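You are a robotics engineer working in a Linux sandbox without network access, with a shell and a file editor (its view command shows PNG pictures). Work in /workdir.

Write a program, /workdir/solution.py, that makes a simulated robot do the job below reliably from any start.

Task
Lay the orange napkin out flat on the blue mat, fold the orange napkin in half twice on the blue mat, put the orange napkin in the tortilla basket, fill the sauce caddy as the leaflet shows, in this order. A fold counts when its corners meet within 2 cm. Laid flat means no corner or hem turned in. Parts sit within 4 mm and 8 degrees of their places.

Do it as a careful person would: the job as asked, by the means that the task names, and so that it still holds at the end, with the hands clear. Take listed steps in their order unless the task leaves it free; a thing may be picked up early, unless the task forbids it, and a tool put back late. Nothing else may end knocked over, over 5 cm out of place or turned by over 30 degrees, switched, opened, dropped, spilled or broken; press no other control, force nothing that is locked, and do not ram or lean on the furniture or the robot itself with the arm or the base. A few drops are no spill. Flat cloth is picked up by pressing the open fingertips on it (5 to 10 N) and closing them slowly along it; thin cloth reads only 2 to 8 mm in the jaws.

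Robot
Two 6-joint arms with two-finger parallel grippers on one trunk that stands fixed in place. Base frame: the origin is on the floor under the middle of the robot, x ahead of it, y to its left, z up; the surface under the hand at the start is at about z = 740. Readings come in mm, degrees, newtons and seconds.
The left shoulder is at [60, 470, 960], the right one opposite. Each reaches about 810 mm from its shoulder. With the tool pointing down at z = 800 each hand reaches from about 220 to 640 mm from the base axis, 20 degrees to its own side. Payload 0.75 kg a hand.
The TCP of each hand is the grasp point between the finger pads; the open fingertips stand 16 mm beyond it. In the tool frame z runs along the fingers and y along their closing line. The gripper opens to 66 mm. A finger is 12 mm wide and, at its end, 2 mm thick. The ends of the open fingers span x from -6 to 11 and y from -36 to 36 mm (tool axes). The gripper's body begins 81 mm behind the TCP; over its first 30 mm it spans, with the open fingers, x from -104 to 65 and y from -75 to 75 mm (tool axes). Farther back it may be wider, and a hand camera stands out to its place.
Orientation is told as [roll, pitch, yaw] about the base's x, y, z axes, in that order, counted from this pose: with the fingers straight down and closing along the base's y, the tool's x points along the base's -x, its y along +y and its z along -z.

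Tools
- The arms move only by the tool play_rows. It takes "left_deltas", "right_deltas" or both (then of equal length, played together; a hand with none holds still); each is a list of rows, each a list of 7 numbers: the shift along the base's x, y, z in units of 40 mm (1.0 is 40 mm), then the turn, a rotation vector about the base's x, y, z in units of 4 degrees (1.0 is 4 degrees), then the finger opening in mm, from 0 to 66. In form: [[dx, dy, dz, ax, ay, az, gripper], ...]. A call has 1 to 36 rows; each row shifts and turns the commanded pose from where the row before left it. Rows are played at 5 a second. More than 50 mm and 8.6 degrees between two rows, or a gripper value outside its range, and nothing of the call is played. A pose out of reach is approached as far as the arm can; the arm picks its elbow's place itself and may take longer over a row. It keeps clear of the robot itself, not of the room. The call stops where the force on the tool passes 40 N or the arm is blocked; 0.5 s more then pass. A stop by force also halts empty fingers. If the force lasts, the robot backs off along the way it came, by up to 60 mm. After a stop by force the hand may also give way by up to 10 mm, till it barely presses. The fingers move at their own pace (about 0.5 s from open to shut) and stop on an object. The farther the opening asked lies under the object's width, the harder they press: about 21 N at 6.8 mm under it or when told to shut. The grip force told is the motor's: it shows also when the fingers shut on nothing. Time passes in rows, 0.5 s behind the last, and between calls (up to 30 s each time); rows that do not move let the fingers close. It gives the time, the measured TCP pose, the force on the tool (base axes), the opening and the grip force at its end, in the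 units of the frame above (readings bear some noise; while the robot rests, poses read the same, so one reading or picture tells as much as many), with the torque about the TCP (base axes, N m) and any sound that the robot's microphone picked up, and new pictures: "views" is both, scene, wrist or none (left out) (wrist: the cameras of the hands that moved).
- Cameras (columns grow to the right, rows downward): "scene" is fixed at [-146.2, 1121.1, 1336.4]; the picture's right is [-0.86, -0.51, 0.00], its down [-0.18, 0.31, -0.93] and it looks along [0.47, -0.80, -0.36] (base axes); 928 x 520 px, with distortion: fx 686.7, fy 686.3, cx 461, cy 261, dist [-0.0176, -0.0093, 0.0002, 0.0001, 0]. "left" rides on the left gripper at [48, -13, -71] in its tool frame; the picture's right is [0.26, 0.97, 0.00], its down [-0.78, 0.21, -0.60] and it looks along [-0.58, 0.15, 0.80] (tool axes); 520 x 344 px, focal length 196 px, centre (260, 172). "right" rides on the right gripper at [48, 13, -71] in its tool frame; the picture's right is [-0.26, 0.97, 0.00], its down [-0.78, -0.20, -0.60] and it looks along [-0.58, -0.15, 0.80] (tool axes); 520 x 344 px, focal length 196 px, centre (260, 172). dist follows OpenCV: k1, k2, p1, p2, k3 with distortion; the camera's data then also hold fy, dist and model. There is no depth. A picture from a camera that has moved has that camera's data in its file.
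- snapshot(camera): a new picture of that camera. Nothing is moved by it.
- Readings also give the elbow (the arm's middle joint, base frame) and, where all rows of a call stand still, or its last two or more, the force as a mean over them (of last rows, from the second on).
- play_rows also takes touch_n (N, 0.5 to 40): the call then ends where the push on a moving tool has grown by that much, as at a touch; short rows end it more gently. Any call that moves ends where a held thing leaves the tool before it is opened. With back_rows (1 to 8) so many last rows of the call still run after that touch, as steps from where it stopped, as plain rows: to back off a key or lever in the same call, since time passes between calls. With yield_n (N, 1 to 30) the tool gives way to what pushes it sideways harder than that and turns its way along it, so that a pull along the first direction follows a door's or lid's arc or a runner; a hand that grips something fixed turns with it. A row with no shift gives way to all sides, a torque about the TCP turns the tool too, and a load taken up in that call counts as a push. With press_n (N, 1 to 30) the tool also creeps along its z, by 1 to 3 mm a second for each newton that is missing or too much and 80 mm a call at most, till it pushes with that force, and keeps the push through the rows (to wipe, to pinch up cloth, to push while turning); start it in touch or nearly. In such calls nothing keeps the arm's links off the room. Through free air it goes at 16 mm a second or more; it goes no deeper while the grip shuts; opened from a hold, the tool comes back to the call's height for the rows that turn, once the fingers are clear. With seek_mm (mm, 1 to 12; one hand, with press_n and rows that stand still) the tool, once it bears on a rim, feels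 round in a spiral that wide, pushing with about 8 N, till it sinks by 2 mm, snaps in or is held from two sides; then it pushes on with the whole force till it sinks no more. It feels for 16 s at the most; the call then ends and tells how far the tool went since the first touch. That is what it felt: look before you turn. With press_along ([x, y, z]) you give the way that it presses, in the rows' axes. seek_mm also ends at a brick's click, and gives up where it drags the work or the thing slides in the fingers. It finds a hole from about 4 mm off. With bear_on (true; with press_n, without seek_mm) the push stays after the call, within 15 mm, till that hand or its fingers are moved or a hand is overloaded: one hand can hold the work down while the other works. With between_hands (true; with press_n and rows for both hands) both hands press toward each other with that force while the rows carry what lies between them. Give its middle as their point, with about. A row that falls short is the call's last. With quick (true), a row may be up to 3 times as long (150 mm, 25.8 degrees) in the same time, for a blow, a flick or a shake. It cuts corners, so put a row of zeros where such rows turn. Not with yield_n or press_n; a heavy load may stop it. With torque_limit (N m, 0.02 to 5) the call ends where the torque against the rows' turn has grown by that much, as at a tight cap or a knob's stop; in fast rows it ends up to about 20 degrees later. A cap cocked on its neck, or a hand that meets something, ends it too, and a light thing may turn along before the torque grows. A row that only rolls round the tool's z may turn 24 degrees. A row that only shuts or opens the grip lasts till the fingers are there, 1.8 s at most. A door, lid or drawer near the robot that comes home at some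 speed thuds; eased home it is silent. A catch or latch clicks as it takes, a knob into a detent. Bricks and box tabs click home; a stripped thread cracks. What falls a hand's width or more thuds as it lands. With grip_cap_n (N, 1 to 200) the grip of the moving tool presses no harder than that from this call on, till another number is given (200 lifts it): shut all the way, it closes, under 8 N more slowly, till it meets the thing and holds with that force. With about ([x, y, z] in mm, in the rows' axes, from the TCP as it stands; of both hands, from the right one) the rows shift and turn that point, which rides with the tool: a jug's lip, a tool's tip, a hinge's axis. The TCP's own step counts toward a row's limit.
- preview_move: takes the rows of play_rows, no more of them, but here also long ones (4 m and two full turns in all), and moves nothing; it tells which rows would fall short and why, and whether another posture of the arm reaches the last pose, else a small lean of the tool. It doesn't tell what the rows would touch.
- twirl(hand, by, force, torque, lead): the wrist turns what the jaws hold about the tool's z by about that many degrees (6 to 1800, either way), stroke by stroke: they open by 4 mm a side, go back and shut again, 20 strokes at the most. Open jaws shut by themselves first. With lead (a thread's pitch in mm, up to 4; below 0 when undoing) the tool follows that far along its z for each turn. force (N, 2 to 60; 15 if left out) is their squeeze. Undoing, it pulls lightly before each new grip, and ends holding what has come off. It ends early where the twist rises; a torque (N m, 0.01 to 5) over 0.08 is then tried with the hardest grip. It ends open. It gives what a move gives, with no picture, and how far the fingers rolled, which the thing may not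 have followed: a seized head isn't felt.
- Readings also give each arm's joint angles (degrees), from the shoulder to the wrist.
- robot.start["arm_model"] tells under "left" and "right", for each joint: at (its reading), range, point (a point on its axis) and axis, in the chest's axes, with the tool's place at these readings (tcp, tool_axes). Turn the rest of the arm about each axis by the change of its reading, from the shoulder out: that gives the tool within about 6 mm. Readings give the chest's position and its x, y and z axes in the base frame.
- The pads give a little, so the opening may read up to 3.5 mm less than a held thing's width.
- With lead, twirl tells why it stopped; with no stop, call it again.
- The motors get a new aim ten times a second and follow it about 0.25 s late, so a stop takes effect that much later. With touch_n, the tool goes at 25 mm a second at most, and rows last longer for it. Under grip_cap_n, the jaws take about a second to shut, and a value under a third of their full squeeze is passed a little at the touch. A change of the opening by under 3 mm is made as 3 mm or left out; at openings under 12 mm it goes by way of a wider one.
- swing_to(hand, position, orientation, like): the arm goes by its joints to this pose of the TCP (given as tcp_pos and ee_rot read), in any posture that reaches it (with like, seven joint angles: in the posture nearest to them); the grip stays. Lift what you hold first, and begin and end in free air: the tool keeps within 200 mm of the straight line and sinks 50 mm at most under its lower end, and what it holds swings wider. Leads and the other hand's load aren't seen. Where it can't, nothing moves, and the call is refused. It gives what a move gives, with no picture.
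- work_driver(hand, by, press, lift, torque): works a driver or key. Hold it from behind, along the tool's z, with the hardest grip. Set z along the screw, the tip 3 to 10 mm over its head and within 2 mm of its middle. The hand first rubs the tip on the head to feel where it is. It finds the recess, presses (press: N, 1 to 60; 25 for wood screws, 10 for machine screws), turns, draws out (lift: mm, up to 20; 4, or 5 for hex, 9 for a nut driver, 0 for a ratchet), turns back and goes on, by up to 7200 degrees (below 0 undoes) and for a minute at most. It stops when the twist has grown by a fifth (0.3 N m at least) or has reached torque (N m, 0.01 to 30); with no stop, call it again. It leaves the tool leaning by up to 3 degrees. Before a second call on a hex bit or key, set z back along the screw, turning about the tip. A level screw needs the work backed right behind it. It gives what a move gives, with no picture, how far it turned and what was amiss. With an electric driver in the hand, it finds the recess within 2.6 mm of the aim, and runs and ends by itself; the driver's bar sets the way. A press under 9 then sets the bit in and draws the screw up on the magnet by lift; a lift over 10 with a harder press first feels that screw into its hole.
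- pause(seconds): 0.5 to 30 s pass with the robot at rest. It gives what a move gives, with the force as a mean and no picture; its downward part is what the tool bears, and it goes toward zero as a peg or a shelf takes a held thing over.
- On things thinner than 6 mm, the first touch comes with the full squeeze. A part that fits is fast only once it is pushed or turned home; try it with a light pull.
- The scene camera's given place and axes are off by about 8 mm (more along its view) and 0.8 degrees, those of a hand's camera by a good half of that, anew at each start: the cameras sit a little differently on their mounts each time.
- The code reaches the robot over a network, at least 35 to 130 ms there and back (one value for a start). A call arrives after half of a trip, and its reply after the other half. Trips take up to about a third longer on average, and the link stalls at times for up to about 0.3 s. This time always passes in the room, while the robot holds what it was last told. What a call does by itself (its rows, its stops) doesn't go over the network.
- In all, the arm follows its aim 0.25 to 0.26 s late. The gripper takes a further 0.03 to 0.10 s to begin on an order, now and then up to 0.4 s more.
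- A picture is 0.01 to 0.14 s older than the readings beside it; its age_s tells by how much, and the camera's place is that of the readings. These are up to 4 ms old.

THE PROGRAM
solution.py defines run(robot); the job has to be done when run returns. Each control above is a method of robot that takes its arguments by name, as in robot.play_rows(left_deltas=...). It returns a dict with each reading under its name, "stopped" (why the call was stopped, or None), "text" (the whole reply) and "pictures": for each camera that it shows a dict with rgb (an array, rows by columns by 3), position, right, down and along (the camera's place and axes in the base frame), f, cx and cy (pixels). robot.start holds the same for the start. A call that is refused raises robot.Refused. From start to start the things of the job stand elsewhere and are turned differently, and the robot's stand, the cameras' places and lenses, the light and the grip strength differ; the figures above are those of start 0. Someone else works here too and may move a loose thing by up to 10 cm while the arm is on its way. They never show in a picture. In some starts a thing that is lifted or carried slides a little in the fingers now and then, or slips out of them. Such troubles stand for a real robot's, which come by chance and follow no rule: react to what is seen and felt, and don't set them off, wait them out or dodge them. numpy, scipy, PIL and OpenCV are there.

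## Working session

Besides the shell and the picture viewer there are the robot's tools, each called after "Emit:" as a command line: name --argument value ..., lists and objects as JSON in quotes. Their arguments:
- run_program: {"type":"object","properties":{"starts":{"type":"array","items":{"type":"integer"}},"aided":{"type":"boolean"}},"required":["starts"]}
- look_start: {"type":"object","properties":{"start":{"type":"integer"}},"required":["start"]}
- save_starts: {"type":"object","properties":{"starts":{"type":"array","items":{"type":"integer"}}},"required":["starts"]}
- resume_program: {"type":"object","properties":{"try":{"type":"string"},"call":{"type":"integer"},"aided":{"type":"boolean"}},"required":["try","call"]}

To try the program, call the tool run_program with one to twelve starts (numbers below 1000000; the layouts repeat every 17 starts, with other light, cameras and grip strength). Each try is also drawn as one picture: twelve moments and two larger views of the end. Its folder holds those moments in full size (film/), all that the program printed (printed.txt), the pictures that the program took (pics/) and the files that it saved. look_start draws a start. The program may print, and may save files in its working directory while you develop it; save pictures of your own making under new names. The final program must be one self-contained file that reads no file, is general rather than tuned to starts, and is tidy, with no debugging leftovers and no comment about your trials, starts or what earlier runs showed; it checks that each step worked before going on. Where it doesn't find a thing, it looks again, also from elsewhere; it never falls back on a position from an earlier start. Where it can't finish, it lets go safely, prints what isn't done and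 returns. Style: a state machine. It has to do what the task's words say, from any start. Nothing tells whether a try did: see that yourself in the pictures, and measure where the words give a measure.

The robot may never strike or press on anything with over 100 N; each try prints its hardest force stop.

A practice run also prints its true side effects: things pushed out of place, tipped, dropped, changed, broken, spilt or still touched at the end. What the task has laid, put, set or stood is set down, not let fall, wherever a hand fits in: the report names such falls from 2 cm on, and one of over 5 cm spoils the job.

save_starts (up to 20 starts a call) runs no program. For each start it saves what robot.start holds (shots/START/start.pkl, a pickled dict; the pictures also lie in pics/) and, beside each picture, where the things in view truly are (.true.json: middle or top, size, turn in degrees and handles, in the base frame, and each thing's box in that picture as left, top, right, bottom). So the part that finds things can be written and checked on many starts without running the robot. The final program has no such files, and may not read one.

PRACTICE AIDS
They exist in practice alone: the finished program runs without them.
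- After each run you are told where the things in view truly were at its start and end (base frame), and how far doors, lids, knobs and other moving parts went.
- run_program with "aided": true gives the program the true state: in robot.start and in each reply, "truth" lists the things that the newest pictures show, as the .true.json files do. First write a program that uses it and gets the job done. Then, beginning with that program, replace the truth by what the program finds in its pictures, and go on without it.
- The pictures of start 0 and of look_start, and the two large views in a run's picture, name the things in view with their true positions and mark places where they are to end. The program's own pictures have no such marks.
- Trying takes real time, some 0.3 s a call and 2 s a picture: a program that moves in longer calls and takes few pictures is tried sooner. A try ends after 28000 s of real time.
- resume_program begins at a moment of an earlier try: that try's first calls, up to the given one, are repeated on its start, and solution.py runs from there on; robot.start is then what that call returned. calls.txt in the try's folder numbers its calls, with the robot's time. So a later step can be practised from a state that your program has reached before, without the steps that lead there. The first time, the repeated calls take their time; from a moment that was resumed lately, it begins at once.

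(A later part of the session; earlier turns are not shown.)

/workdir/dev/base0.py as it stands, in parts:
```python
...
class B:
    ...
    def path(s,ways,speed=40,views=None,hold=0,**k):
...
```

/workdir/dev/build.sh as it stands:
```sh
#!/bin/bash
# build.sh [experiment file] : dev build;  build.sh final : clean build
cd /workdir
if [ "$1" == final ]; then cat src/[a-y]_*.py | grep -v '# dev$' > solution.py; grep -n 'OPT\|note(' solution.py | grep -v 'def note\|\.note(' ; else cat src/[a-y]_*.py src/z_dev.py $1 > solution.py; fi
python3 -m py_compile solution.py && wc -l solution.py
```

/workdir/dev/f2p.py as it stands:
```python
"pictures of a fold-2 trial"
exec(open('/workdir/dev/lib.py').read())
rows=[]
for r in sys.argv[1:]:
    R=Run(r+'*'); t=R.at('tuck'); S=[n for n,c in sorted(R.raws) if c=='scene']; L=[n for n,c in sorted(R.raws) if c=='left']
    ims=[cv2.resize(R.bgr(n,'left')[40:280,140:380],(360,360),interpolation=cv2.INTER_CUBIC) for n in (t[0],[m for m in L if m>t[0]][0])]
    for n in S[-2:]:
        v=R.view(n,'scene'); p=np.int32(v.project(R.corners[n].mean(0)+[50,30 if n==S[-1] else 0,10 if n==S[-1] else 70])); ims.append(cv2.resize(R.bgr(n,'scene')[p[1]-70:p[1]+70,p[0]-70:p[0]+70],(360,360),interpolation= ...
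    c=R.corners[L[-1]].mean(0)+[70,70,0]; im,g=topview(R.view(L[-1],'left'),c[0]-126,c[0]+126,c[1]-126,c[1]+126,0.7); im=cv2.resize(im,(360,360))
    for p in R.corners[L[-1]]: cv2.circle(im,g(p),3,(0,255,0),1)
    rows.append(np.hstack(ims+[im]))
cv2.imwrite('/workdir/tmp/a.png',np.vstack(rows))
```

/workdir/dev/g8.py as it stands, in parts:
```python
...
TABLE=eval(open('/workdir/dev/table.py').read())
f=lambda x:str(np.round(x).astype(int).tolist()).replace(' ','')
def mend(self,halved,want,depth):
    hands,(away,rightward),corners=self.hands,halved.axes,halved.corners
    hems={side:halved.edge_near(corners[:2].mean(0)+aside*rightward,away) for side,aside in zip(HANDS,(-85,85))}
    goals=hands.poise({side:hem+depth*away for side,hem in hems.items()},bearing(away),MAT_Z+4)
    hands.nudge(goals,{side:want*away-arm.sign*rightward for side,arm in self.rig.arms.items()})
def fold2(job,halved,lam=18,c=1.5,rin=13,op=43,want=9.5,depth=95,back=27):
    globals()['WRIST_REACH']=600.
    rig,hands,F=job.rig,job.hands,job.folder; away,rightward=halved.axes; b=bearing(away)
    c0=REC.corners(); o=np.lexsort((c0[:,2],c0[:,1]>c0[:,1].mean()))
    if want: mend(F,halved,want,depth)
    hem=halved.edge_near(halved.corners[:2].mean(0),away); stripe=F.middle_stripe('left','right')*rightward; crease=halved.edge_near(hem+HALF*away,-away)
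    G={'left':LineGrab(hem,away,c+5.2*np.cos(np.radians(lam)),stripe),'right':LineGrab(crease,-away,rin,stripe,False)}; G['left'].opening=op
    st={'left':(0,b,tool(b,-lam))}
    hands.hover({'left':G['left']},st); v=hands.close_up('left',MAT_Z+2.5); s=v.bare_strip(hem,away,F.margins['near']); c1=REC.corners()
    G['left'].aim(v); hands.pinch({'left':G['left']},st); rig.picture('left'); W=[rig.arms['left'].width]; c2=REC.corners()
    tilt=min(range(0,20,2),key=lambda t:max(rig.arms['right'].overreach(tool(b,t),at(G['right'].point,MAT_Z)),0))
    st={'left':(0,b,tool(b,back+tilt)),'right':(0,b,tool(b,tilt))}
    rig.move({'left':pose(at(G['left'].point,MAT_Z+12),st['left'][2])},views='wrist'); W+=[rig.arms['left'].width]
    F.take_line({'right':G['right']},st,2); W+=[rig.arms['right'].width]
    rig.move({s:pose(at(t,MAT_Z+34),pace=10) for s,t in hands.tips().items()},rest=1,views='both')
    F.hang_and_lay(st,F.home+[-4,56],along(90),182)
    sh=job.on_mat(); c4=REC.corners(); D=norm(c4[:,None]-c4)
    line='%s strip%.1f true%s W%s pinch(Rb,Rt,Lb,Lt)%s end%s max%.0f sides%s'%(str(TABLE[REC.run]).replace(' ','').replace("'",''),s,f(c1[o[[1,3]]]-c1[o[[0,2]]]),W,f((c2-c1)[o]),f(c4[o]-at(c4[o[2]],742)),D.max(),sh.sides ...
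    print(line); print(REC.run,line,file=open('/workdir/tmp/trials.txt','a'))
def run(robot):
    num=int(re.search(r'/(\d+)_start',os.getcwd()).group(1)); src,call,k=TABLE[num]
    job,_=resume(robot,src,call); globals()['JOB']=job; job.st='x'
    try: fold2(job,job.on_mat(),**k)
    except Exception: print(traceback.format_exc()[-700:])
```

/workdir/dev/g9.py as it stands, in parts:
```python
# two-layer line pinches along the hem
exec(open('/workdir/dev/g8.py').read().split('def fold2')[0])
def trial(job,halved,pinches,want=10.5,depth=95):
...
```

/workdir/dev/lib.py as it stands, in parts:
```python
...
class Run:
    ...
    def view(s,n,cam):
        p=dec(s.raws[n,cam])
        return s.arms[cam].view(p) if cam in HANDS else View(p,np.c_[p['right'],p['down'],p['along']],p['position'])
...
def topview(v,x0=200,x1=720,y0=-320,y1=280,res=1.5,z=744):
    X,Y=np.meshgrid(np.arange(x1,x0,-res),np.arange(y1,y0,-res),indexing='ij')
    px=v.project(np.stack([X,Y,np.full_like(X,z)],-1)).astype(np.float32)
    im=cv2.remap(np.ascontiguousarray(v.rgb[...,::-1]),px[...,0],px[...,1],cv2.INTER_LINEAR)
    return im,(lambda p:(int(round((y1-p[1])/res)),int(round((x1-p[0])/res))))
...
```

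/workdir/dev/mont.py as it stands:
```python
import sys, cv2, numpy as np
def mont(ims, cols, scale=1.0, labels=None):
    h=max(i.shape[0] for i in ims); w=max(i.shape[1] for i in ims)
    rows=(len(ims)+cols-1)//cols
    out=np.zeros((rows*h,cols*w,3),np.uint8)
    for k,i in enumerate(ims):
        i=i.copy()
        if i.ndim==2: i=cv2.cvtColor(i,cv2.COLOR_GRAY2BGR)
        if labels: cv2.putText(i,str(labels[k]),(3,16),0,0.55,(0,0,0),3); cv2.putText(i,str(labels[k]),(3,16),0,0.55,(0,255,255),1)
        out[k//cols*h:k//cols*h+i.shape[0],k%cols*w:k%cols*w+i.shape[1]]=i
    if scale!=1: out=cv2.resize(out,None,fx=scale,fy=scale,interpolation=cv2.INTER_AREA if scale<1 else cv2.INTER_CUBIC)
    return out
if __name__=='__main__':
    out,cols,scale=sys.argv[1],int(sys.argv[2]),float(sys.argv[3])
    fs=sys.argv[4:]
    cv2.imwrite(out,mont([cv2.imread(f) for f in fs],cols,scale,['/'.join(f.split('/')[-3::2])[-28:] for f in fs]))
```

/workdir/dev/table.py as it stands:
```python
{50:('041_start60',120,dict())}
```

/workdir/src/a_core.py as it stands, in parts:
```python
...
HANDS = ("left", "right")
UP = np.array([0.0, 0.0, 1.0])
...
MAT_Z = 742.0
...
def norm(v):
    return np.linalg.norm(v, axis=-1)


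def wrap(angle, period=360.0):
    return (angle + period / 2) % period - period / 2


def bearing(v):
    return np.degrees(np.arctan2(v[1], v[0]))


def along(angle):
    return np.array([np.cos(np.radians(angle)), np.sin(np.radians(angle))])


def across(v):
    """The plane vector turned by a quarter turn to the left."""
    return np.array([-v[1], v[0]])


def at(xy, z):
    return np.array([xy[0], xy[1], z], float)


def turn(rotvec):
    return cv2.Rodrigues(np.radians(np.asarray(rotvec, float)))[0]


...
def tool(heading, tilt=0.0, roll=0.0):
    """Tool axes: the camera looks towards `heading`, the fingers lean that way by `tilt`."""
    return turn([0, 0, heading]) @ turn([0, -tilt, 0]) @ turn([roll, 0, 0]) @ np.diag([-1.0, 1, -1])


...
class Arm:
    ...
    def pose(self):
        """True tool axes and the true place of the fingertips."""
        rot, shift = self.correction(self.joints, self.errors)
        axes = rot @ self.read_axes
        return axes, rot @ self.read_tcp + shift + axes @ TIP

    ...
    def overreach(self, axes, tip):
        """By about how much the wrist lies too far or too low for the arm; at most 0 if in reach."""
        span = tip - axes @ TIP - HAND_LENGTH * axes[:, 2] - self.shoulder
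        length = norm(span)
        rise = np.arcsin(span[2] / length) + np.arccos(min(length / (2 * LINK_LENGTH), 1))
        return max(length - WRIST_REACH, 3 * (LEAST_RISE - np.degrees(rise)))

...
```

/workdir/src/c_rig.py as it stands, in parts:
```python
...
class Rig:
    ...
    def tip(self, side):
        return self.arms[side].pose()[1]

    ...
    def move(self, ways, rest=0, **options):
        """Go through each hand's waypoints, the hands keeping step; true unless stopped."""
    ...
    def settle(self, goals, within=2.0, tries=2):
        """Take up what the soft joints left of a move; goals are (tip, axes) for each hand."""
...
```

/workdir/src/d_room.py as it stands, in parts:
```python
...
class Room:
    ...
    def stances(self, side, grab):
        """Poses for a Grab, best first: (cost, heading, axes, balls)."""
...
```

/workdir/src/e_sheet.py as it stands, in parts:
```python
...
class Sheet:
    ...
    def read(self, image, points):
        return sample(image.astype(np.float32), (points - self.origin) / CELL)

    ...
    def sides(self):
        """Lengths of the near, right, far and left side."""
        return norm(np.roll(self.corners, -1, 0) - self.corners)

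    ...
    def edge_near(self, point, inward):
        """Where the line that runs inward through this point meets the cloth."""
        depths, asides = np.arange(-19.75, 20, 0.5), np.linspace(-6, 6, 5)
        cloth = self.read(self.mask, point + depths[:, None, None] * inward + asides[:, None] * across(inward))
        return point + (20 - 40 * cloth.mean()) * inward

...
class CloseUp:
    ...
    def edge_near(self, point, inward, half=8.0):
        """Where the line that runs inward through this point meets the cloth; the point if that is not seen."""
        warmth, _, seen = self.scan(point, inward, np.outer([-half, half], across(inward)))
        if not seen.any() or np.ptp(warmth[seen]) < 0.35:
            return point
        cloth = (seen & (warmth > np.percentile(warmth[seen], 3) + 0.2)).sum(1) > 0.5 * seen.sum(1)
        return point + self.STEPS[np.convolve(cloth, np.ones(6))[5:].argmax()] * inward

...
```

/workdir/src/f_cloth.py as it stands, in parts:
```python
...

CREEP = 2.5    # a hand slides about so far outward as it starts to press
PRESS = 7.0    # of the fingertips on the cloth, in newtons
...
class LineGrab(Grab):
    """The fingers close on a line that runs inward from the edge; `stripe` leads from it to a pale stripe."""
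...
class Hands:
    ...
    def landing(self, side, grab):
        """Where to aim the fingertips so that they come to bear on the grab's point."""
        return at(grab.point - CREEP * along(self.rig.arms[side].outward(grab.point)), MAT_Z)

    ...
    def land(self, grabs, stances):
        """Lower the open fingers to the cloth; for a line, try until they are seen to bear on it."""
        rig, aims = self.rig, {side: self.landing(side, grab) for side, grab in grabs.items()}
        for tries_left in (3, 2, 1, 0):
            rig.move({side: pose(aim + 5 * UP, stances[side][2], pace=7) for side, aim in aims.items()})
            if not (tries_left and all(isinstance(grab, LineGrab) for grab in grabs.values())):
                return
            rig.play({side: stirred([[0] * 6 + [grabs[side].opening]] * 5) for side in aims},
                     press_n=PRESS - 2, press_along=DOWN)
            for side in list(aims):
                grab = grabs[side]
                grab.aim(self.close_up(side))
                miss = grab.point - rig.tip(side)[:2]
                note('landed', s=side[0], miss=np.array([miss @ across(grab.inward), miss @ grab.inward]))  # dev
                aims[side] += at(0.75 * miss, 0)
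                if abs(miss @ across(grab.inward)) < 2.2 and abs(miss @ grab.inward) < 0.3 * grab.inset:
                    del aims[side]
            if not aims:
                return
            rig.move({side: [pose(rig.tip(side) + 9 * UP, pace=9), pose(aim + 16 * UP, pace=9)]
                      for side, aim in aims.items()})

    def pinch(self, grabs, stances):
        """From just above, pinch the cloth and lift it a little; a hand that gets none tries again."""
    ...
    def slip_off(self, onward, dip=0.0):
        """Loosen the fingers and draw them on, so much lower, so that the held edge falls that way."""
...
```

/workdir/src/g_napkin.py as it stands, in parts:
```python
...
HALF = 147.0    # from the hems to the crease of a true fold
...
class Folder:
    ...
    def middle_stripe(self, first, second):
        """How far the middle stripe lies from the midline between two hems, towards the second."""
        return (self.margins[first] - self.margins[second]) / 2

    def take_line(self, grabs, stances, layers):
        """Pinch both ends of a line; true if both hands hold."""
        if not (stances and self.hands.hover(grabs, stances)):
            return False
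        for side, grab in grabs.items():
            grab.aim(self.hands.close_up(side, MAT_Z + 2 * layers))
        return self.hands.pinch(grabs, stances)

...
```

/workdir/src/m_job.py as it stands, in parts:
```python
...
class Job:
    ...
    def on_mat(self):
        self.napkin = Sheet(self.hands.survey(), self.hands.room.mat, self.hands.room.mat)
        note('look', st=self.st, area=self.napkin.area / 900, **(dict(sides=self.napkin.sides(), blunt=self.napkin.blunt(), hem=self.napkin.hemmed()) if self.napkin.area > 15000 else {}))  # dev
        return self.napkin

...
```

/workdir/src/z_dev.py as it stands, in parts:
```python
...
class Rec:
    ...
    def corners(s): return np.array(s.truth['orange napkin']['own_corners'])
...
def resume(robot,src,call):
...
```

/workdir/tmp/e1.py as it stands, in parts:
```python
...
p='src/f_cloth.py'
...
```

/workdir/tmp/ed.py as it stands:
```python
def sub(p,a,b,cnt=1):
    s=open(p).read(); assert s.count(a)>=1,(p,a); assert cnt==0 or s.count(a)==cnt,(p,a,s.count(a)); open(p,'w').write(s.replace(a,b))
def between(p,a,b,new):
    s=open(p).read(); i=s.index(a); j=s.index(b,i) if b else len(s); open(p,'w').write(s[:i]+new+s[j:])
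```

View /workdir/tmp/a.png

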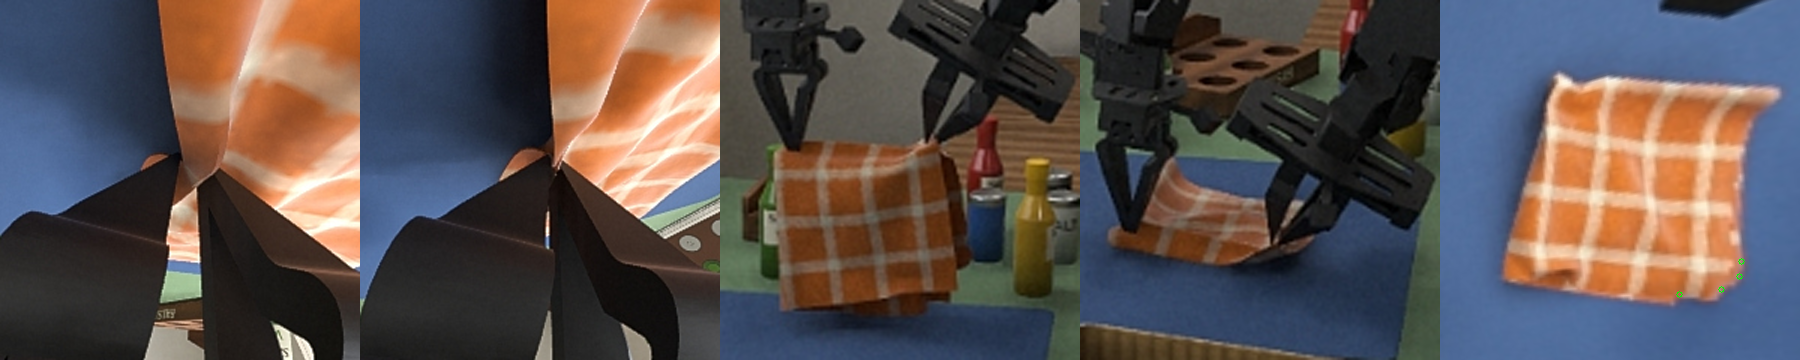

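```bash
cd /workdir; cat > dev/g11.py <<'E'
# second fold: the left hand holds the bare lower hem
exec(open('/workdir/dev/g8.py').read().split('def fold2')[0])
def fold2(job,halved,inset=6,rin=13,op=40,rop=40,want=10.5,depth=95,back=27,run=182,pre=None):
    rig,hands,F=job.rig,job.hands,job.folder; away,rightward=halved.axes; b=bearing(away)
    c0=REC.corners(); o=np.lexsort((c0[:,2],c0[:,1]>c0[:,1].mean()))
    if want: mend(F,halved,want,depth)
    hem=halved.edge_near(halved.corners[:2].mean(0),away); stripe=F.middle_stripe('left','right')*rightward; crease=halved.edge_near(hem+HALF*away,-away)
    G={'left':LineGrab(hem,away,inset,stripe),'right':LineGrab(crease,-away,rin,stripe,False)}; G['left'].opening=op; G['right'].opening=rop
    tilt=min(range(0,20,2),key=lambda t:max(rig.arms['right'].overreach(tool(b,t),at(G['right'].point,MAT_Z)),0))
    st={'left':(0,b,tool(b,back+tilt)),'right':(0,b,tool(b,tilt))}; c1=REC.corners()
    F.take_line(G,st,2); W=[rig.arms[s].width for s in HANDS]; c2=REC.corners(); off=[(rig.tip(s)[:2]-G[s].point)@np.c_[away,rightward] for s in HANDS]
    rig.move({s:pose(at(t,MAT_Z+34),pace=10) for s,t in hands.tips().items()},rest=1,views='wrist')
    tips=hands.tips(); onward,spine=along(90),F.home+[-4,56]; ln=along(180); half=norm(tips['left']-tips['right'])/2+1.5
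    swing=turn([0,0,wrap(-b)]); path=(run,150,22),(run,146,22),(run-62,116,16),(0.35*run,62,22),(12,18,14)
    ways={s:[pose(at(t,MAT_Z+150),pace=22)]+[pose(at(spine-back_*onward+rig.arms[s].sign*half*ln,MAT_Z+h),swing@st[s][2],pace=p) for back_,h,p in path] for s,t in tips.items()}
    rig.move({s:w[:2] for s,w in ways.items()},views='scene'); c3=REC.corners(); tip=rig.tip('left')
    rig.move({s:w[2:] for s,w in ways.items()},views='scene'); c5=REC.corners(); hands.slip_off(onward)
    sh=job.on_mat(); c4=REC.corners(); D=norm(c4[:,None]-c4)
    line='%s true%s W%s off%s pinch(Rb,Rt,Lb,Lt)%s hang%s end%s max%.0f sides%s'%(str(TABLE[REC.run]).replace(' ','').replace("'",''),f(c1[o[[1,3]]]-c1[o[[0,2]]]),W,f(off),f((c2-c1)[o,:2]),f(c3[o]-tip),f(c4[o]-at(c4[o[2]],742)),D.max(),sh.sides().round())
    print(line); print(REC.run,line,file=open('/workdir/tmp/trials.txt','a'))
def run(robot):
    num=int(re.search(r'/(\d+)_start',os.getcwd()).group(1)); src,call,k=TABLE[num]
    job,_=resume(robot,src,call); globals()['JOB']=job; job.st='x'
    try: fold2(job,job.on_mat(),**k)
    except Exception: print(traceback.format_exc()[-700:])
E
echo "{51:('041_start60',120,dict())}" > dev/table.py; dev/build.sh dev/g11.py
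```

```text
2688 solution.py
```

Emit:
resume_program --try "041_start60" --call 120 --aided true

```text
start 60: the program ran to its end; ended at 258 s after 40 calls; force stops 0; side effects: none; picture: runs/051_start60/film.png
truly, at the start (base frame, mm): orange napkin middle [587.0, 296.0, 753.0], its own corners [[525.0, 366.0, 755.0], [542.0, 254.0, 742.0], [633.0, 287.0, 770.0], [664.0, 394.0, 741.0]], 32% lying open; blue mat top [435.0, -25.0, 742.0], turned -90.0 degrees; tortilla basket top [365.0, 345.0, 745.0], turned -99.0 degrees; sauce caddy middle [468.0, -459.0, 770.0], turned -111.0 degrees; red sauce bottle middle [327.0, -444.0, 801.0], turned -94.0 degrees; green sauce bottle middle [504.0, -286.0, 801.0], turned -124.0 degrees; yellow sauce bottle middle [268.0, -276.0, 801.0], turned -46.0 degrees; salt shaker middle [249.0, -380.0, 774.0], turned -177.0 degrees; pepper shaker middle [261.0, -466.0, 774.0], turned 154.0 degrees; chili shaker middle [319.0, -373.0, 774.0], turned -65.0 degrees; tortilla basket middle [365.0, 345.0, 757.0], turned -99.0 degrees
truly, at the end (base frame, mm): orange napkin middle [395.0, -45.0, 745.0], its own corners [[315.0, -108.0, 749.0], [328.0, -118.0, 743.0], [333.0, -112.0, 748.0], [321.0, -107.0, 743.0]], 27% lying open; blue mat top [435.0, -25.0, 742.0], turned -90.0 degrees; tortilla basket top [365.0, 345.0, 745.0], turned -99.0 degrees; sauce caddy middle [468.0, -459.0, 770.0], turned -111.0 degrees; red sauce bottle middle [327.0, -444.0, 801.0], turned -94.0 degrees; green sauce bottle middle [504.0, -286.0, 801.0], turned -124.0 degrees; yellow sauce bottle middle [268.0, -276.0, 801.0], turned -46.0 degrees; salt shaker middle [249.0, -380.0, 774.0], turned -177.0 degrees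; pepper shaker middle [261.0, -466.0, 774.0], turned 154.0 degrees; chili shaker middle [319.0, -373.0, 774.0], turned -65.0 degrees; tortilla basket middle [365.0, 345.0, 757.0], turned -99.0 degrees
(041_start60,120,{}) true[[6,5,2],[9,-1,6]] W[4.0, 1.9] off[[5,3],[11,-2]] pinch(Rb,Rt,Lb,Lt)[[3,11],[11,15],[-1,-19],[1,-16]] hang[[15,5,-143],[20,-4,-133],[1,0,-143],[6,10,-138]] end[[13,-10,1],[18,-4,6],[0,0,7],[6,1,1]] max18 sides[150. 159. 149. 149.]
```

```bash
cd /workdir; python3 dev/f2p.py 051; grep -c "would meet" runs/051*/dev.txt; grep "landed\|miss" runs/051*/dev.txt | cut -c1-100
```

```text
2
   miss {'l': [0.5, -0.3, -7.2], 'r': [0.8, -0.7, -7.3]}
   miss {'r': [-5.1, 2.2, -1.1]}
== landed s=l miss=[-2.5,1.2] 
== landed s=r miss=[-1.9,2.7] 
== landed s=l miss=[-0.6,2.2] 
== landed s=l miss=[1.9,-1.5] 
   miss {'r': [3.7, 2.3, 4.1]}Traceback (most recent call last):
  File "/workdir/dev/f2p.py", line 6, in <module>
    ims=[cv2.resize(R.bgr(n,'left')[40:280,140:380],(360,360),interpolation=cv2.INTER_CUBIC) for n in (t[0],[m for m in L if m>t[0]][0])]
                    ~~~~~^^^^^^^^^^
  File "<string>", line 44, in bgr
KeyError: (32, 'left')
```

```bash
cd /workdir; sed -i "s/for n in (t\[0\],\[m for m in L if m>t\[0\]\]\[0\])/for n in ([m for m in L if m<=t[0]][-1],[m for m in L if m>t[0]][0])/" dev/f2p.py; python3 dev/f2p.py 051 && echo ok; grep "press\|would" runs/051*/dev.txt | cut -c1-230 | tail -7
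```

```text
ok
20 play_ w5 t 228.9   ('left', 'row 3: the arm would meet the other arm; short by 9.0 mm and 1.0 degrees') l [320 -43 770] [  1 -30  -2] F[ 2 -2 -3] w40.0 C [[321,113,746],[327,-182,743],[334,-177,745],[331,112,751]] 0.51 
22 play_ w7 t 231.2 {'press_n': 5.0, 'press_along': [0, 0, -1]}  l [320 -44 763] [  0 -30  -1] F[-4  6  9] w39.4 C [[321,113,746],[327,-182,743],[334,-177,745],[331,112,751]] 0.51 
24 play_ w5 t 232.4   ('left', 'row 3: the arm would meet the other arm; short by 5.0 mm and 0.0 degrees') l [320 -43 770] [  1 -30  -1] F[ 1 -2 -3] w40.0 C [[321,113,746],[327,-182,743],[334,-177,745],[331,112,751]] 0.51 
26 play_ w7 t 234.9 {'press_n': 5.0, 'press_along': [0, 0, -1]}  l [324 -47 764] [  0 -30  -1] F[-5  8  9] w40.3 C [[321,113,746],[327,-182,743],[334,-177,745],[331,111,751]] 0.51 
28 play_ w18 t 238.5 {'press_n': 7.0, 'press_along': [0, 0, -1]}  l [326 -48 764] [  0 -31  -1] F[-4  8 10] w4.3 r [459 -24 759] [ 0 -5 -3] F[-2 -2 10] w2.8 C [[318,99,745],[330,-173,743],[343,-164,744],[330,100,750]] 0.47 
29 play_ w6 t 239.7 {'press_n': 6.0, 'press_along': [0, 0, -1]}  l [326 -48 764] [  0 -31  -1] F[-4  6  8] w4.3 r [459 -24 759] [ 0 -5 -3] F[-1  0  9] w2.8 C [[318,99,745],[330,-173,743],[343,-164,744],[330,100,750]] 0.47 
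30 play_ w5 t 240.8 {'press_n': 3, 'press_along': [0, 0, -1]}  l [326 -48 764] [  0 -31  -1] F[-2  3  6] w4.3 r [458 -24 759] [ 0 -5 -3] F[1 3 6] w2.8 C [[318,99,745],[330,-173,743],[343,-164,744],[330,100,750]] 0.47 
```

View /workdir/tmp/a.png

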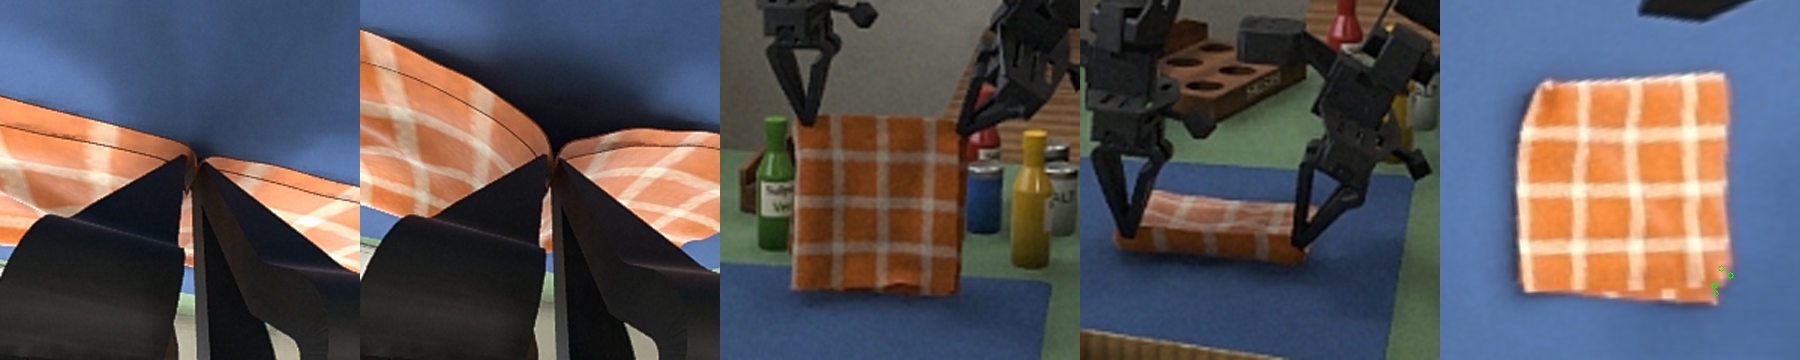

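```bash
cd /workdir; grep -h "would meet" runs/04[13]_*/dev.txt | sed -E "s/.*\('(left|right)', .row [0-9]+: the arm would meet ([a-z' ]+); short by ([0-9.]+).*/\1 \2 \3/" | sort | uniq -c | sort -k1nr | head -20; grep -h "would meet the other" runs/04[13]_*/dev.txt | cut -c1-210 | head -8; sed -n 15,24p runs/051*/dev.txt | cut -c1-100 >/dev/null; grep "^1[5-9] \|^2[0-4] " runs/051*/dev.txt | grep play | cut -c1-200
```

```text
     13 right the robot's body 39.0
     11 right the robot's body 30.0
      9 right the robot's body 32.0
      8 right the robot's body 31.0
      8 right the robot's body 33.0
      7 left the robot's body 6.0
      7 right the robot's body 1.0
      7 right the robot's body 38.0
      6 right the robot's body 40.0
      6 right the robot's body 41.0
      5 left the robot's body 4.0
      5 right the robot's body 34.0
      5 right the robot's body 37.0
      4 left the robot's body 0.0
      4 left the robot's body 7.0
      4 right the robot's body 29.0
      3 left the other arm 3.0
      3 left the robot's body 1.0
      3 left the robot's body 5.0
      3 right the other arm 21.0
84 play_ w6 t 156.1   ('right', 'row 1: the arm would meet the other arm; short by 20.0 mm and 1.0 degrees') r [325  69 772] [ -6 -19   8] F[ 1  5 -2] w45.3 C [[346,-173,743],[321,70,744],[610,72,748],[608,-151
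101 play_ w3 t 188.3   ('right', 'row 1: the arm would meet the other arm; short by 14.0 mm and 1.0 degrees') l [588  60 771] [ -5 -33   3] F[ 6 -4 -4] w1.2 r [330  67 765] [ -6 -19   7] F[ 1  4 -2] w0.0 C [[34
103 play_ w4 t 191.1   ('right', 'row 1: the arm would meet the other arm; short by 16.0 mm and 1.0 degrees') r [330  64 773] [ -7 -19   7] F[ 3  7 -2] w45.3 C [[346,-173,743],[324,69,743],[608,71,753],[608,-15
144 play_ w2 t 230.0  stopped in row 6 (left hand): the arm was blocked (arm near the other arm); the commanded pose is now the measured one ('left', 'row 6: the arm would meet the other arm; short by 19.0 mm a
219 play_ w2 t 315.0  stopped in row 6 (left hand): the arm was blocked (hand on the other arm); the commanded pose is now the measured one ('left', 'row 6: the arm would meet the other arm; short by 19.0 mm an
227 play_ w2 t 326.3  stopped in row 6 (left hand): the arm was blocked (arm near the other arm); the commanded pose is now the measured one ('left', 'row 6: the arm would meet the other arm; short by 19.0 mm a
311 play_ w2 t 421.2  stopped in row 6 (left hand): the arm was blocked (hand on the other arm); the commanded pose is now the measured one ('left', 'row 6: the arm would meet the other arm; short by 19.0 mm an
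334 play_ w2 t 447.4   ('left', 'row 5: the arm would meet the other arm; short by 3.0 mm and 1.0 degrees') l [392  51 896] [  5 -16   7] F[ 0 13 -1] w43.1 r [422 -88 902] [-1 -5 -4] F[ -4 -10  -1] w43.1 C [[32
16 play_ w5 t 226.1   l [319 -41 764] [  1 -30  -2] F[-3  6  3] w40.0 r [453 -26 762] [-1 -4 -3] F[1 2 2] w40.0 C [[321,114,746],[327,-182,743],[334,-177,745],[331,112,751]] 0.51 
17 play_ w7 t 227.7 {'press_n': 5.0, 'press_along': [0, 0, -1]}  l [320 -43 764] [  1 -30  -2] F[-4  7  8] w39.4 r [454 -26 759] [-1 -4 -3] F[0 2 9] w40.3 C [[321,113,746],[327,-182,743],[334,-177,745
20 play_ w5 t 228.9   ('left', 'row 3: the arm would meet the other arm; short by 9.0 mm and 1.0 degrees') l [320 -43 770] [  1 -30  -2] F[ 2 -2 -3] w40.0 C [[321,113,746],[327,-182,743],[334,-177,745
21 play_ w3 t 229.7   l [320 -43 764] [  0 -30  -1] F[-1  2  2] w40.0 C [[321,113,746],[327,-182,743],[334,-177,745],[331,112,751]] 0.51 
22 play_ w7 t 231.2 {'press_n': 5.0, 'press_along': [0, 0, -1]}  l [320 -44 763] [  0 -30  -1] F[-4  6  9] w39.4 C [[321,113,746],[327,-182,743],[334,-177,745],[331,112,751]] 0.51 
24 play_ w5 t 232.4   ('left', 'row 3: the arm would meet the other arm; short by 5.0 mm and 0.0 degrees') l [320 -43 770] [  1 -30  -1] F[ 1 -2 -3] w40.0 C [[321,113,746],[327,-182,743],[334,-177,745
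```

```bash
cd /workdir; python3 - <<'E'
exec(open('dev/lib.py').read())
R=Run('051*'); ims=[]
aims=[(n,k) for n,k in R.marks if k['name']=='aim']; t=R.at('tuck')[0]
for side,s in (('left','2'),('right','-178')):
    n,k=[(n,k) for n,k in aims if k['s']==s][-1]
    for m in (n,[m for m,c in R.raws if c==side and m<=t][-1]):
        v=R.view(m,side); ax,tip=R.poses[m][side]; p=k['_p']; print(side,m,tip,p,k['_stripe'],k['z'])
        im,g=topview(v,p[0]-45,p[0]+45,p[1]-55,p[1]+55,0.25,k['z'])
        cv2.line(im,g(p-40*k['_in']),g(p+40*k['_in']),(255,0,255),1); cv2.line(im,g(p+k['_stripe']-40*k['_in']),g(p+k['_stripe']+40*k['_in']),(255,255,0),1); cv2.circle(im,g(tip),3,(0,0,255),-1); ims.append(im)
cv2.imwrite('tmp/a.png',np.hstack(ims))
for n in (12,27): print([t['corners'] for t in R.replies[n].get('truth',[]) if 'napk' in t['name']])
E
```

```text
left 27 [326.3 -36.7 747.6] [324.8 -34.8] [ 0.1 -5.2] 745.1466350867945
left 31 [328.5 -38.5 747.7] [324.8 -34.8] [ 0.1 -5.2] 745.1466350867945
right 19 [449.3 -33.2 745.3] [446.6 -31.5] [ 0.1 -5.2] 745.2441915212185
right 32 [454.2 -31.4 745.4] [446.6 -31.5] [ 0.1 -5.2] 745.2441915212185
[[[467.0, 117.0, 743.0], [320.0, 115.0, 745.0], [327.0, -182.0, 743.0], [475.0, -177.0, 743.0]]]
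[[[468.0, 117.0, 743.0], [321.0, 113.0, 746.0], [327.0, -182.0, 743.0], [475.0, -177.0, 743.0]]]
```

View /workdir/tmp/a.png

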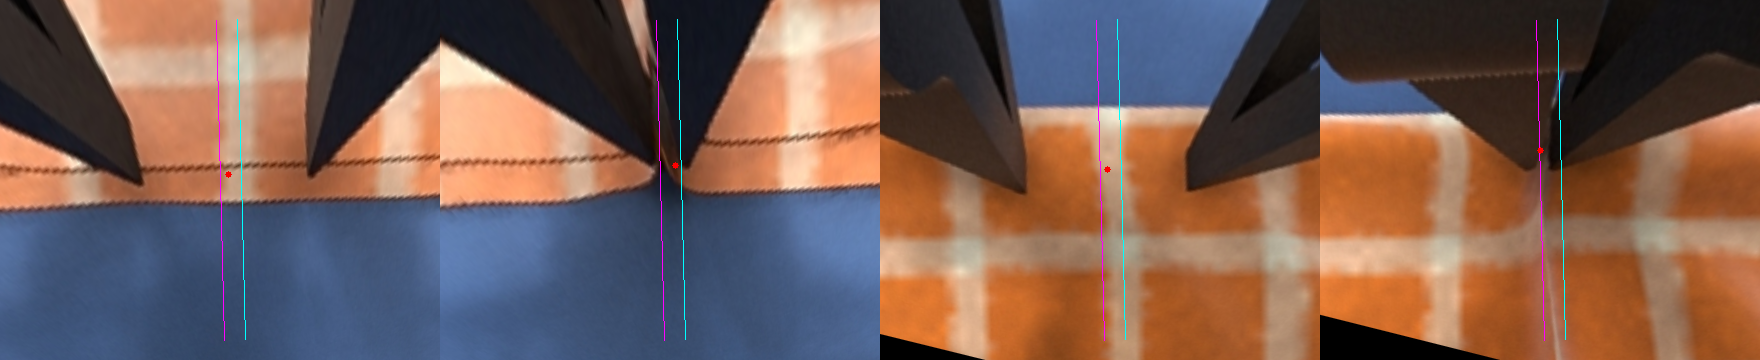

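```bash
cd /workdir; cat > tmp/e1.py <<'E'
exec(open('tmp/ed.py').read())
p='src/f_cloth.py'
sub(p,'''                if abs(miss @ across(grab.inward)) < 2.2 and abs(miss @ grab.inward) < 0.3 * grab.inset:
                    del aims[side]
''','''                # A hand may rise beside the right one only if that rises too.
                if (abs(miss @ across(grab.inward)) < 2.6 and abs(miss @ grab.inward) < max(0.3 * grab.inset, 1.8)
                        and (side == "left" or "left" not in aims)):
                    del aims[side]
''')
E
python3 tmp/e1.py; echo "{52:('041_start60',120,dict(inset=3.5,op=37,rop=37))}" > dev/table.py; dev/build.sh dev/g11.py
```

```text
2690 solution.py
```

Emit:
resume_program --try "041_start60" --call 120 --aided true

```text
start 60: the program ran to its end; ended at 273 s after 53 calls; force stops 0; side effects: none; picture: runs/052_start60/film.png
truly, at the start (base frame, mm): orange napkin middle [587.0, 296.0, 753.0], its own corners [[525.0, 366.0, 755.0], [542.0, 254.0, 742.0], [633.0, 287.0, 770.0], [664.0, 394.0, 741.0]], 32% lying open; blue mat top [435.0, -25.0, 742.0], turned -90.0 degrees; tortilla basket top [365.0, 345.0, 745.0], turned -99.0 degrees; sauce caddy middle [468.0, -459.0, 770.0], turned -111.0 degrees; red sauce bottle middle [327.0, -444.0, 801.0], turned -94.0 degrees; green sauce bottle middle [504.0, -286.0, 801.0], turned -124.0 degrees; yellow sauce bottle middle [268.0, -276.0, 801.0], turned -46.0 degrees; salt shaker middle [249.0, -380.0, 774.0], turned -177.0 degrees; pepper shaker middle [261.0, -466.0, 774.0], turned 154.0 degrees; chili shaker middle [319.0, -373.0, 774.0], turned -65.0 degrees; tortilla basket middle [365.0, 345.0, 757.0], turned -99.0 degrees
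truly, at the end (base frame, mm): orange napkin middle [399.0, -53.0, 746.0], its own corners [[316.0, -123.0, 745.0], [313.0, -125.0, 746.0], [348.0, -125.0, 746.0], [351.0, -123.0, 743.0]], 28% lying open; blue mat top [435.0, -25.0, 742.0], turned -90.0 degrees; tortilla basket top [365.0, 345.0, 745.0], turned -99.0 degrees; sauce caddy middle [468.0, -459.0, 770.0], turned -111.0 degrees; red sauce bottle middle [327.0, -444.0, 801.0], turned -94.0 degrees; green sauce bottle middle [504.0, -286.0, 801.0], turned -124.0 degrees; yellow sauce bottle middle [268.0, -276.0, 801.0], turned -46.0 degrees; salt shaker middle [249.0, -380.0, 774.0], turned -177.0 degrees; pepper shaker middle [261.0, -466.0, 774.0], turned 154.0 degrees; chili shaker middle [319.0, -373.0, 774.0], turned -65.0 degrees; tortilla basket middle [365.0, 345.0, 757.0], turned -99.0 degrees
(041_start60,120,{inset:3.5,op:37,rop:37}) true[[8,3,2],[10,-1,6]] W[1.9, 1.6] off[[1,1],[1,1]] pinch(Rb,Rt,Lb,Lt)[[-2,14],[8,21],[-3,-13],[5,-19]] hang[[-3,-18,-137],[26,-18,-135],[5,-21,-140],[31,6,-144]] end[[-3,-2,4],[32,-2,4],[0,0,3],[35,0,1]] max38 sides[147. 165. 149. 161.]
```

```bash
cd /workdir; python3 dev/f2p.py 052; grep -c "would meet" runs/052*/dev.txt; grep "landed" runs/052*/dev.txt | cut -c1-100
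```

```text
0
== landed s=l miss=[0.4,-2.1] 
== landed s=r miss=[-3.9,2.1] 
== landed s=l miss=[-2.8,6.6] 
== landed s=r miss=[-0.7,-4.3] 
== landed s=l miss=[-1.5,-2.5] 
== landed s=r miss=[5.0,4.4] 
== landed s=l miss=[1.8,-0.4] 
```

```bash
cd /workdir; cat > dev/t70.py <<'E'
"landings: error of the descent, creep in the press, drift in the squeeze"
exec(open('/workdir/dev/lib.py').read())
rows={}
for d in sorted(glob.glob('/workdir/runs/043_*')+glob.glob('/workdir/runs/05[12]_*')):
    r=Run(os.path.basename(d)); calls={n:(name,k) for n,name,k,q in r.L if name!='mark'}
    for n,(name,k) in calls.items():
        if name=='play_rows' and k.get('press_n')==5.0:
            for s in HANDS:
                if s+'_deltas' in k and len(k[s+'_deltas'])==5:
                    ax,t1=r.poses[n][s]; t0=r.poses[n-1][s][1]; tm=r.poses[n-2][s][1]
                    key=(s,'f2' if abs(t1[1]+30)<45 else 'f1'); sq=[m for m in range(n+1,n+5) if m in calls and calls[m][1].get('press_n')==7.0]
                    rows.setdefault(key,[]).append(np.r_[t1-t0,t0[2],t1[2],(r.poses[sq[0]][s][1]-t1)[:2] if sq else [np.nan]*2,(t0-tm)[:2]])
for k,v in rows.items():
    v=np.array(v); print(k,len(v),'creep',v[:,:3].mean(0),v[:,:3].std(0),'z',v[:,3:5].mean(0),v[:,3:5].std(0),'drift',np.nanmean(v[:,5:7],0),np.nanstd(v[:,5:7],0))
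r=Run('052*'); calls={n:(name,k) for n,name,k,q in r.L if name!='mark'}
for n in range(12,42):
    if calls[n][0]=='play_rows': print(n,calls[n][1].get('press_n'),*[(s[0],r.poses[n][s][1].round(1)) for s in HANDS if s+'_deltas' in calls[n][1]])
print([(n,k['_p'].round(1).tolist()) for n,k in r.marks if k['name']=='aim'])
E
python3 dev/t70.py | sed 's/array//g'
```

```text
('left', 'f1') 30 creep [ 0.5 -0.4 -4.7] [1.1 1.  2. ] z [747.6 743. ] [1.  1.7] drift [ 0.8 -0.9] [1.7 1.7]
('right', 'f1') 21 creep [ 1.   0.5 -4. ] [0.7 0.6 1.7] z [747.8 743.7] [1.4 0.8] drift [1.4 1.7] [2.4 0.7]
('left', 'f2') 20 creep [ 0.7 -0.9 -1.5] [0.4 0.6 1. ] z [747.8 746.3] [1.2 1.2] drift [ 1.8 -1.2] [1. 1.]
('right', 'f2') 21 creep [ 1.6  1.6 -2. ] [0.9 1.  1.4] z [747.3 745.3] [1.4 1.2] drift [2.3 2.4] [0.9 1.5]
12 None ('l', ([401.7,  53.8, 757.3])) ('r', ([ 406.4, -115.7,  756.5]))
13 None ('l', ([308.4, -30.4, 758.1])) ('r', ([441.6, -28.7, 760.5]))
16 None ('l', ([320.7, -33.8, 748. ])) ('r', ([447.4, -35.9, 748. ]))
17 5.0 ('l', ([322.4, -36.2, 747.7])) ('r', ([448.8, -35.2, 745.2]))
20 None ('l', ([317.1, -31.7, 757.1])) ('r', ([447.2, -29.3, 765.4]))
21 None ('l', ([315.1, -31.6, 748.4])) ('r', ([442. , -32.1, 745.6]))
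22 5.0 ('l', ([315.6, -32.6, 746.6])) ('r', ([442.3, -31.6, 745.5]))
25 None ('l', ([322.5, -34. , 759.4])) ('r', ([445.1, -28.4, 762.2]))
26 None ('l', ([322.9, -34.2, 750.1])) ('r', ([446.9, -29.6, 749.1]))
27 5.0 ('l', ([323.3, -34.3, 747.5])) ('r', ([450.8, -24.7, 747.7]))
30 None ('l', ([318. , -35.7, 760.7])) ('r', ([443.8, -34.1, 751.4]))
31 None ('l', ([319.6, -35.1, 747.4])) ('r', ([442.4, -33.9, 747. ]))
32 7.0 ('l', ([320.5, -36.1, 746.5])) ('r', ([446.7, -31.1, 745.4]))
33 6.0 ('l', ([320.6, -36.4, 746.6])) ('r', ([446.7, -31.2, 745.4]))
34 3 ('l', ([320.6, -36.4, 746.6])) ('r', ([446.6, -31.2, 745.4]))
37 None ('l', ([321.1, -36.9, 764.3])) ('r', ([448.4, -30.5, 761.2]))
38 None ('l', ([323.9, -37.6, 773.2]))
39 None ('l', ([323.1, -34.6, 750.1]))
40 5.0 ('l', ([323.7, -35. , 747.7]))
[(14, [319.3, -34.8]), (15, [446.6, -31.4]), (18, [320.3, -35.8]), (19, [446.6, -31.4]), (23, [322.3, -35.2]), (24, [446.6, -30.9]), (28, [320.8, -35.8]), (29, [446.6, -29.9]), (41, [323.3, -33.2])]
```

```bash
cd /workdir; cat > tmp/e1.py <<'E'
exec(open('tmp/ed.py').read())
p='src/f_cloth.py'
sub(p,'''            if not (tries_left and all(isinstance(grab, LineGrab) for grab in grabs.values())):
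                return
''','''            if not all(isinstance(grab, LineGrab) for grab in grabs.values()):
                return
            rig.settle({side: (aim + 5 * UP, stances[side][2]) for side, aim in aims.items()}, within=1.8)
            if not tries_left:
                return
''')
sub(p,'''                aims[side] += at(0.75 * miss, 0)
''','''                aims[side] = self.landing(side, grab)
''')
sub(p,'CREEP = 2.5 ','CREEP = 1.5 ')
p='dev/g11.py'
sub(p,"rin,stripe,False)","rin,stripe)"); sub(p,"/2+1.5","/2+taut"); sub(p,"pre=None","taut=-1.5")
E
python3 tmp/e1.py; echo "{53:('041_start60',120,dict(inset=5.5,op=38,rop=38,rin=8))}" > dev/table.py; dev/build.sh dev/g11.py
```

```text
2693 solution.py
```

Emit:
resume_program --try "041_start60" --call 120 --aided true

```text
start 60: the program ran to its end; ended at 251 s after 32 calls; force stops 0; side effects: none; picture: runs/053_start60/film.png
truly, at the start (base frame, mm): orange napkin middle [587.0, 296.0, 753.0], its own corners [[525.0, 366.0, 755.0], [542.0, 254.0, 742.0], [633.0, 287.0, 770.0], [664.0, 394.0, 741.0]], 32% lying open; blue mat top [435.0, -25.0, 742.0], turned -90.0 degrees; tortilla basket top [365.0, 345.0, 745.0], turned -99.0 degrees; sauce caddy middle [468.0, -459.0, 770.0], turned -111.0 degrees; red sauce bottle middle [327.0, -444.0, 801.0], turned -94.0 degrees; green sauce bottle middle [504.0, -286.0, 801.0], turned -124.0 degrees; yellow sauce bottle middle [268.0, -276.0, 801.0], turned -46.0 degrees; salt shaker middle [249.0, -380.0, 774.0], turned -177.0 degrees; pepper shaker middle [261.0, -466.0, 774.0], turned 154.0 degrees; chili shaker middle [319.0, -373.0, 774.0], turned -65.0 degrees; tortilla basket middle [365.0, 345.0, 757.0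], turned -99.0 degrees
truly, at the end (base frame, mm): orange napkin middle [388.0, -50.0, 746.0], its own corners [[312.0, -118.0, 745.0], [317.0, -123.0, 743.0], [319.0, -119.0, 747.0], [320.0, -113.0, 743.0]], 26% lying open; blue mat top [435.0, -25.0, 742.0], turned -90.0 degrees; tortilla basket top [365.0, 345.0, 745.0], turned -99.0 degrees; sauce caddy middle [468.0, -459.0, 770.0], turned -111.0 degrees; red sauce bottle middle [327.0, -444.0, 801.0], turned -94.0 degrees; green sauce bottle middle [504.0, -286.0, 801.0], turned -124.0 degrees; yellow sauce bottle middle [268.0, -276.0, 801.0], turned -46.0 degrees; salt shaker middle [249.0, -380.0, 774.0], turned -177.0 degrees; pepper shaker middle [261.0, -466.0, 774.0], turned 154.0 degrees; chili shaker middle [319.0, -373.0, 774.0], turned -65.0 degrees; tortilla basket middle [365.0, 345.0, 757.0], turned -99.0 degrees
(041_start60,120,{inset:5.5,op:38,rop:38,rin:8}) true[[5,5,2],[8,-1,5]] W[3.4, 1.6] off[[1,3],[5,-4]] pinch(Rb,Rt,Lb,Lt)[[3,10],[7,11],[-5,-17],[-5,-15]] hang[[1,-6,-142],[1,-11,-133],[-8,-3,-141],[3,4,-140]] end[[5,-5,1],[7,-1,5],[0,0,3],[8,5,1]] max10 sides[151. 152. 149. 149.]
```

```bash
cd /workdir; python3 dev/f2p.py 053; grep -c "would meet" runs/053*/dev.txt; grep "landed\|== pinch\|== aim" runs/053*/dev.txt | cut -c1-100
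```

```text
0
== aim s=2 off=-0.5 deep=7.5 z=746.0 
== aim s=-178 off=0.5 deep=-4.5 z=746.0 
== aim s=2 off=-1.0 deep=2.5 z=744.9 
== landed s=l miss=[-0.6,1.8] 
== aim s=-178 off=0.5 deep=1.0 z=745.5 
== landed s=r miss=[-0.8,0.3] 
== pinch s=l k=N n=0 op=38 roll=0 F=7.0 w=(3.4,3.4,3.4) rl=-0.4 par=[0.0,0.0,0.0,0.0,28.0] 
== pinch s=r k=N n=0 op=38 roll=0 F=7.0 w=(7.4,7.4,1.6) rl=-2.1 par=[0.0,0.0,0.0,0.0,2.0] 
```

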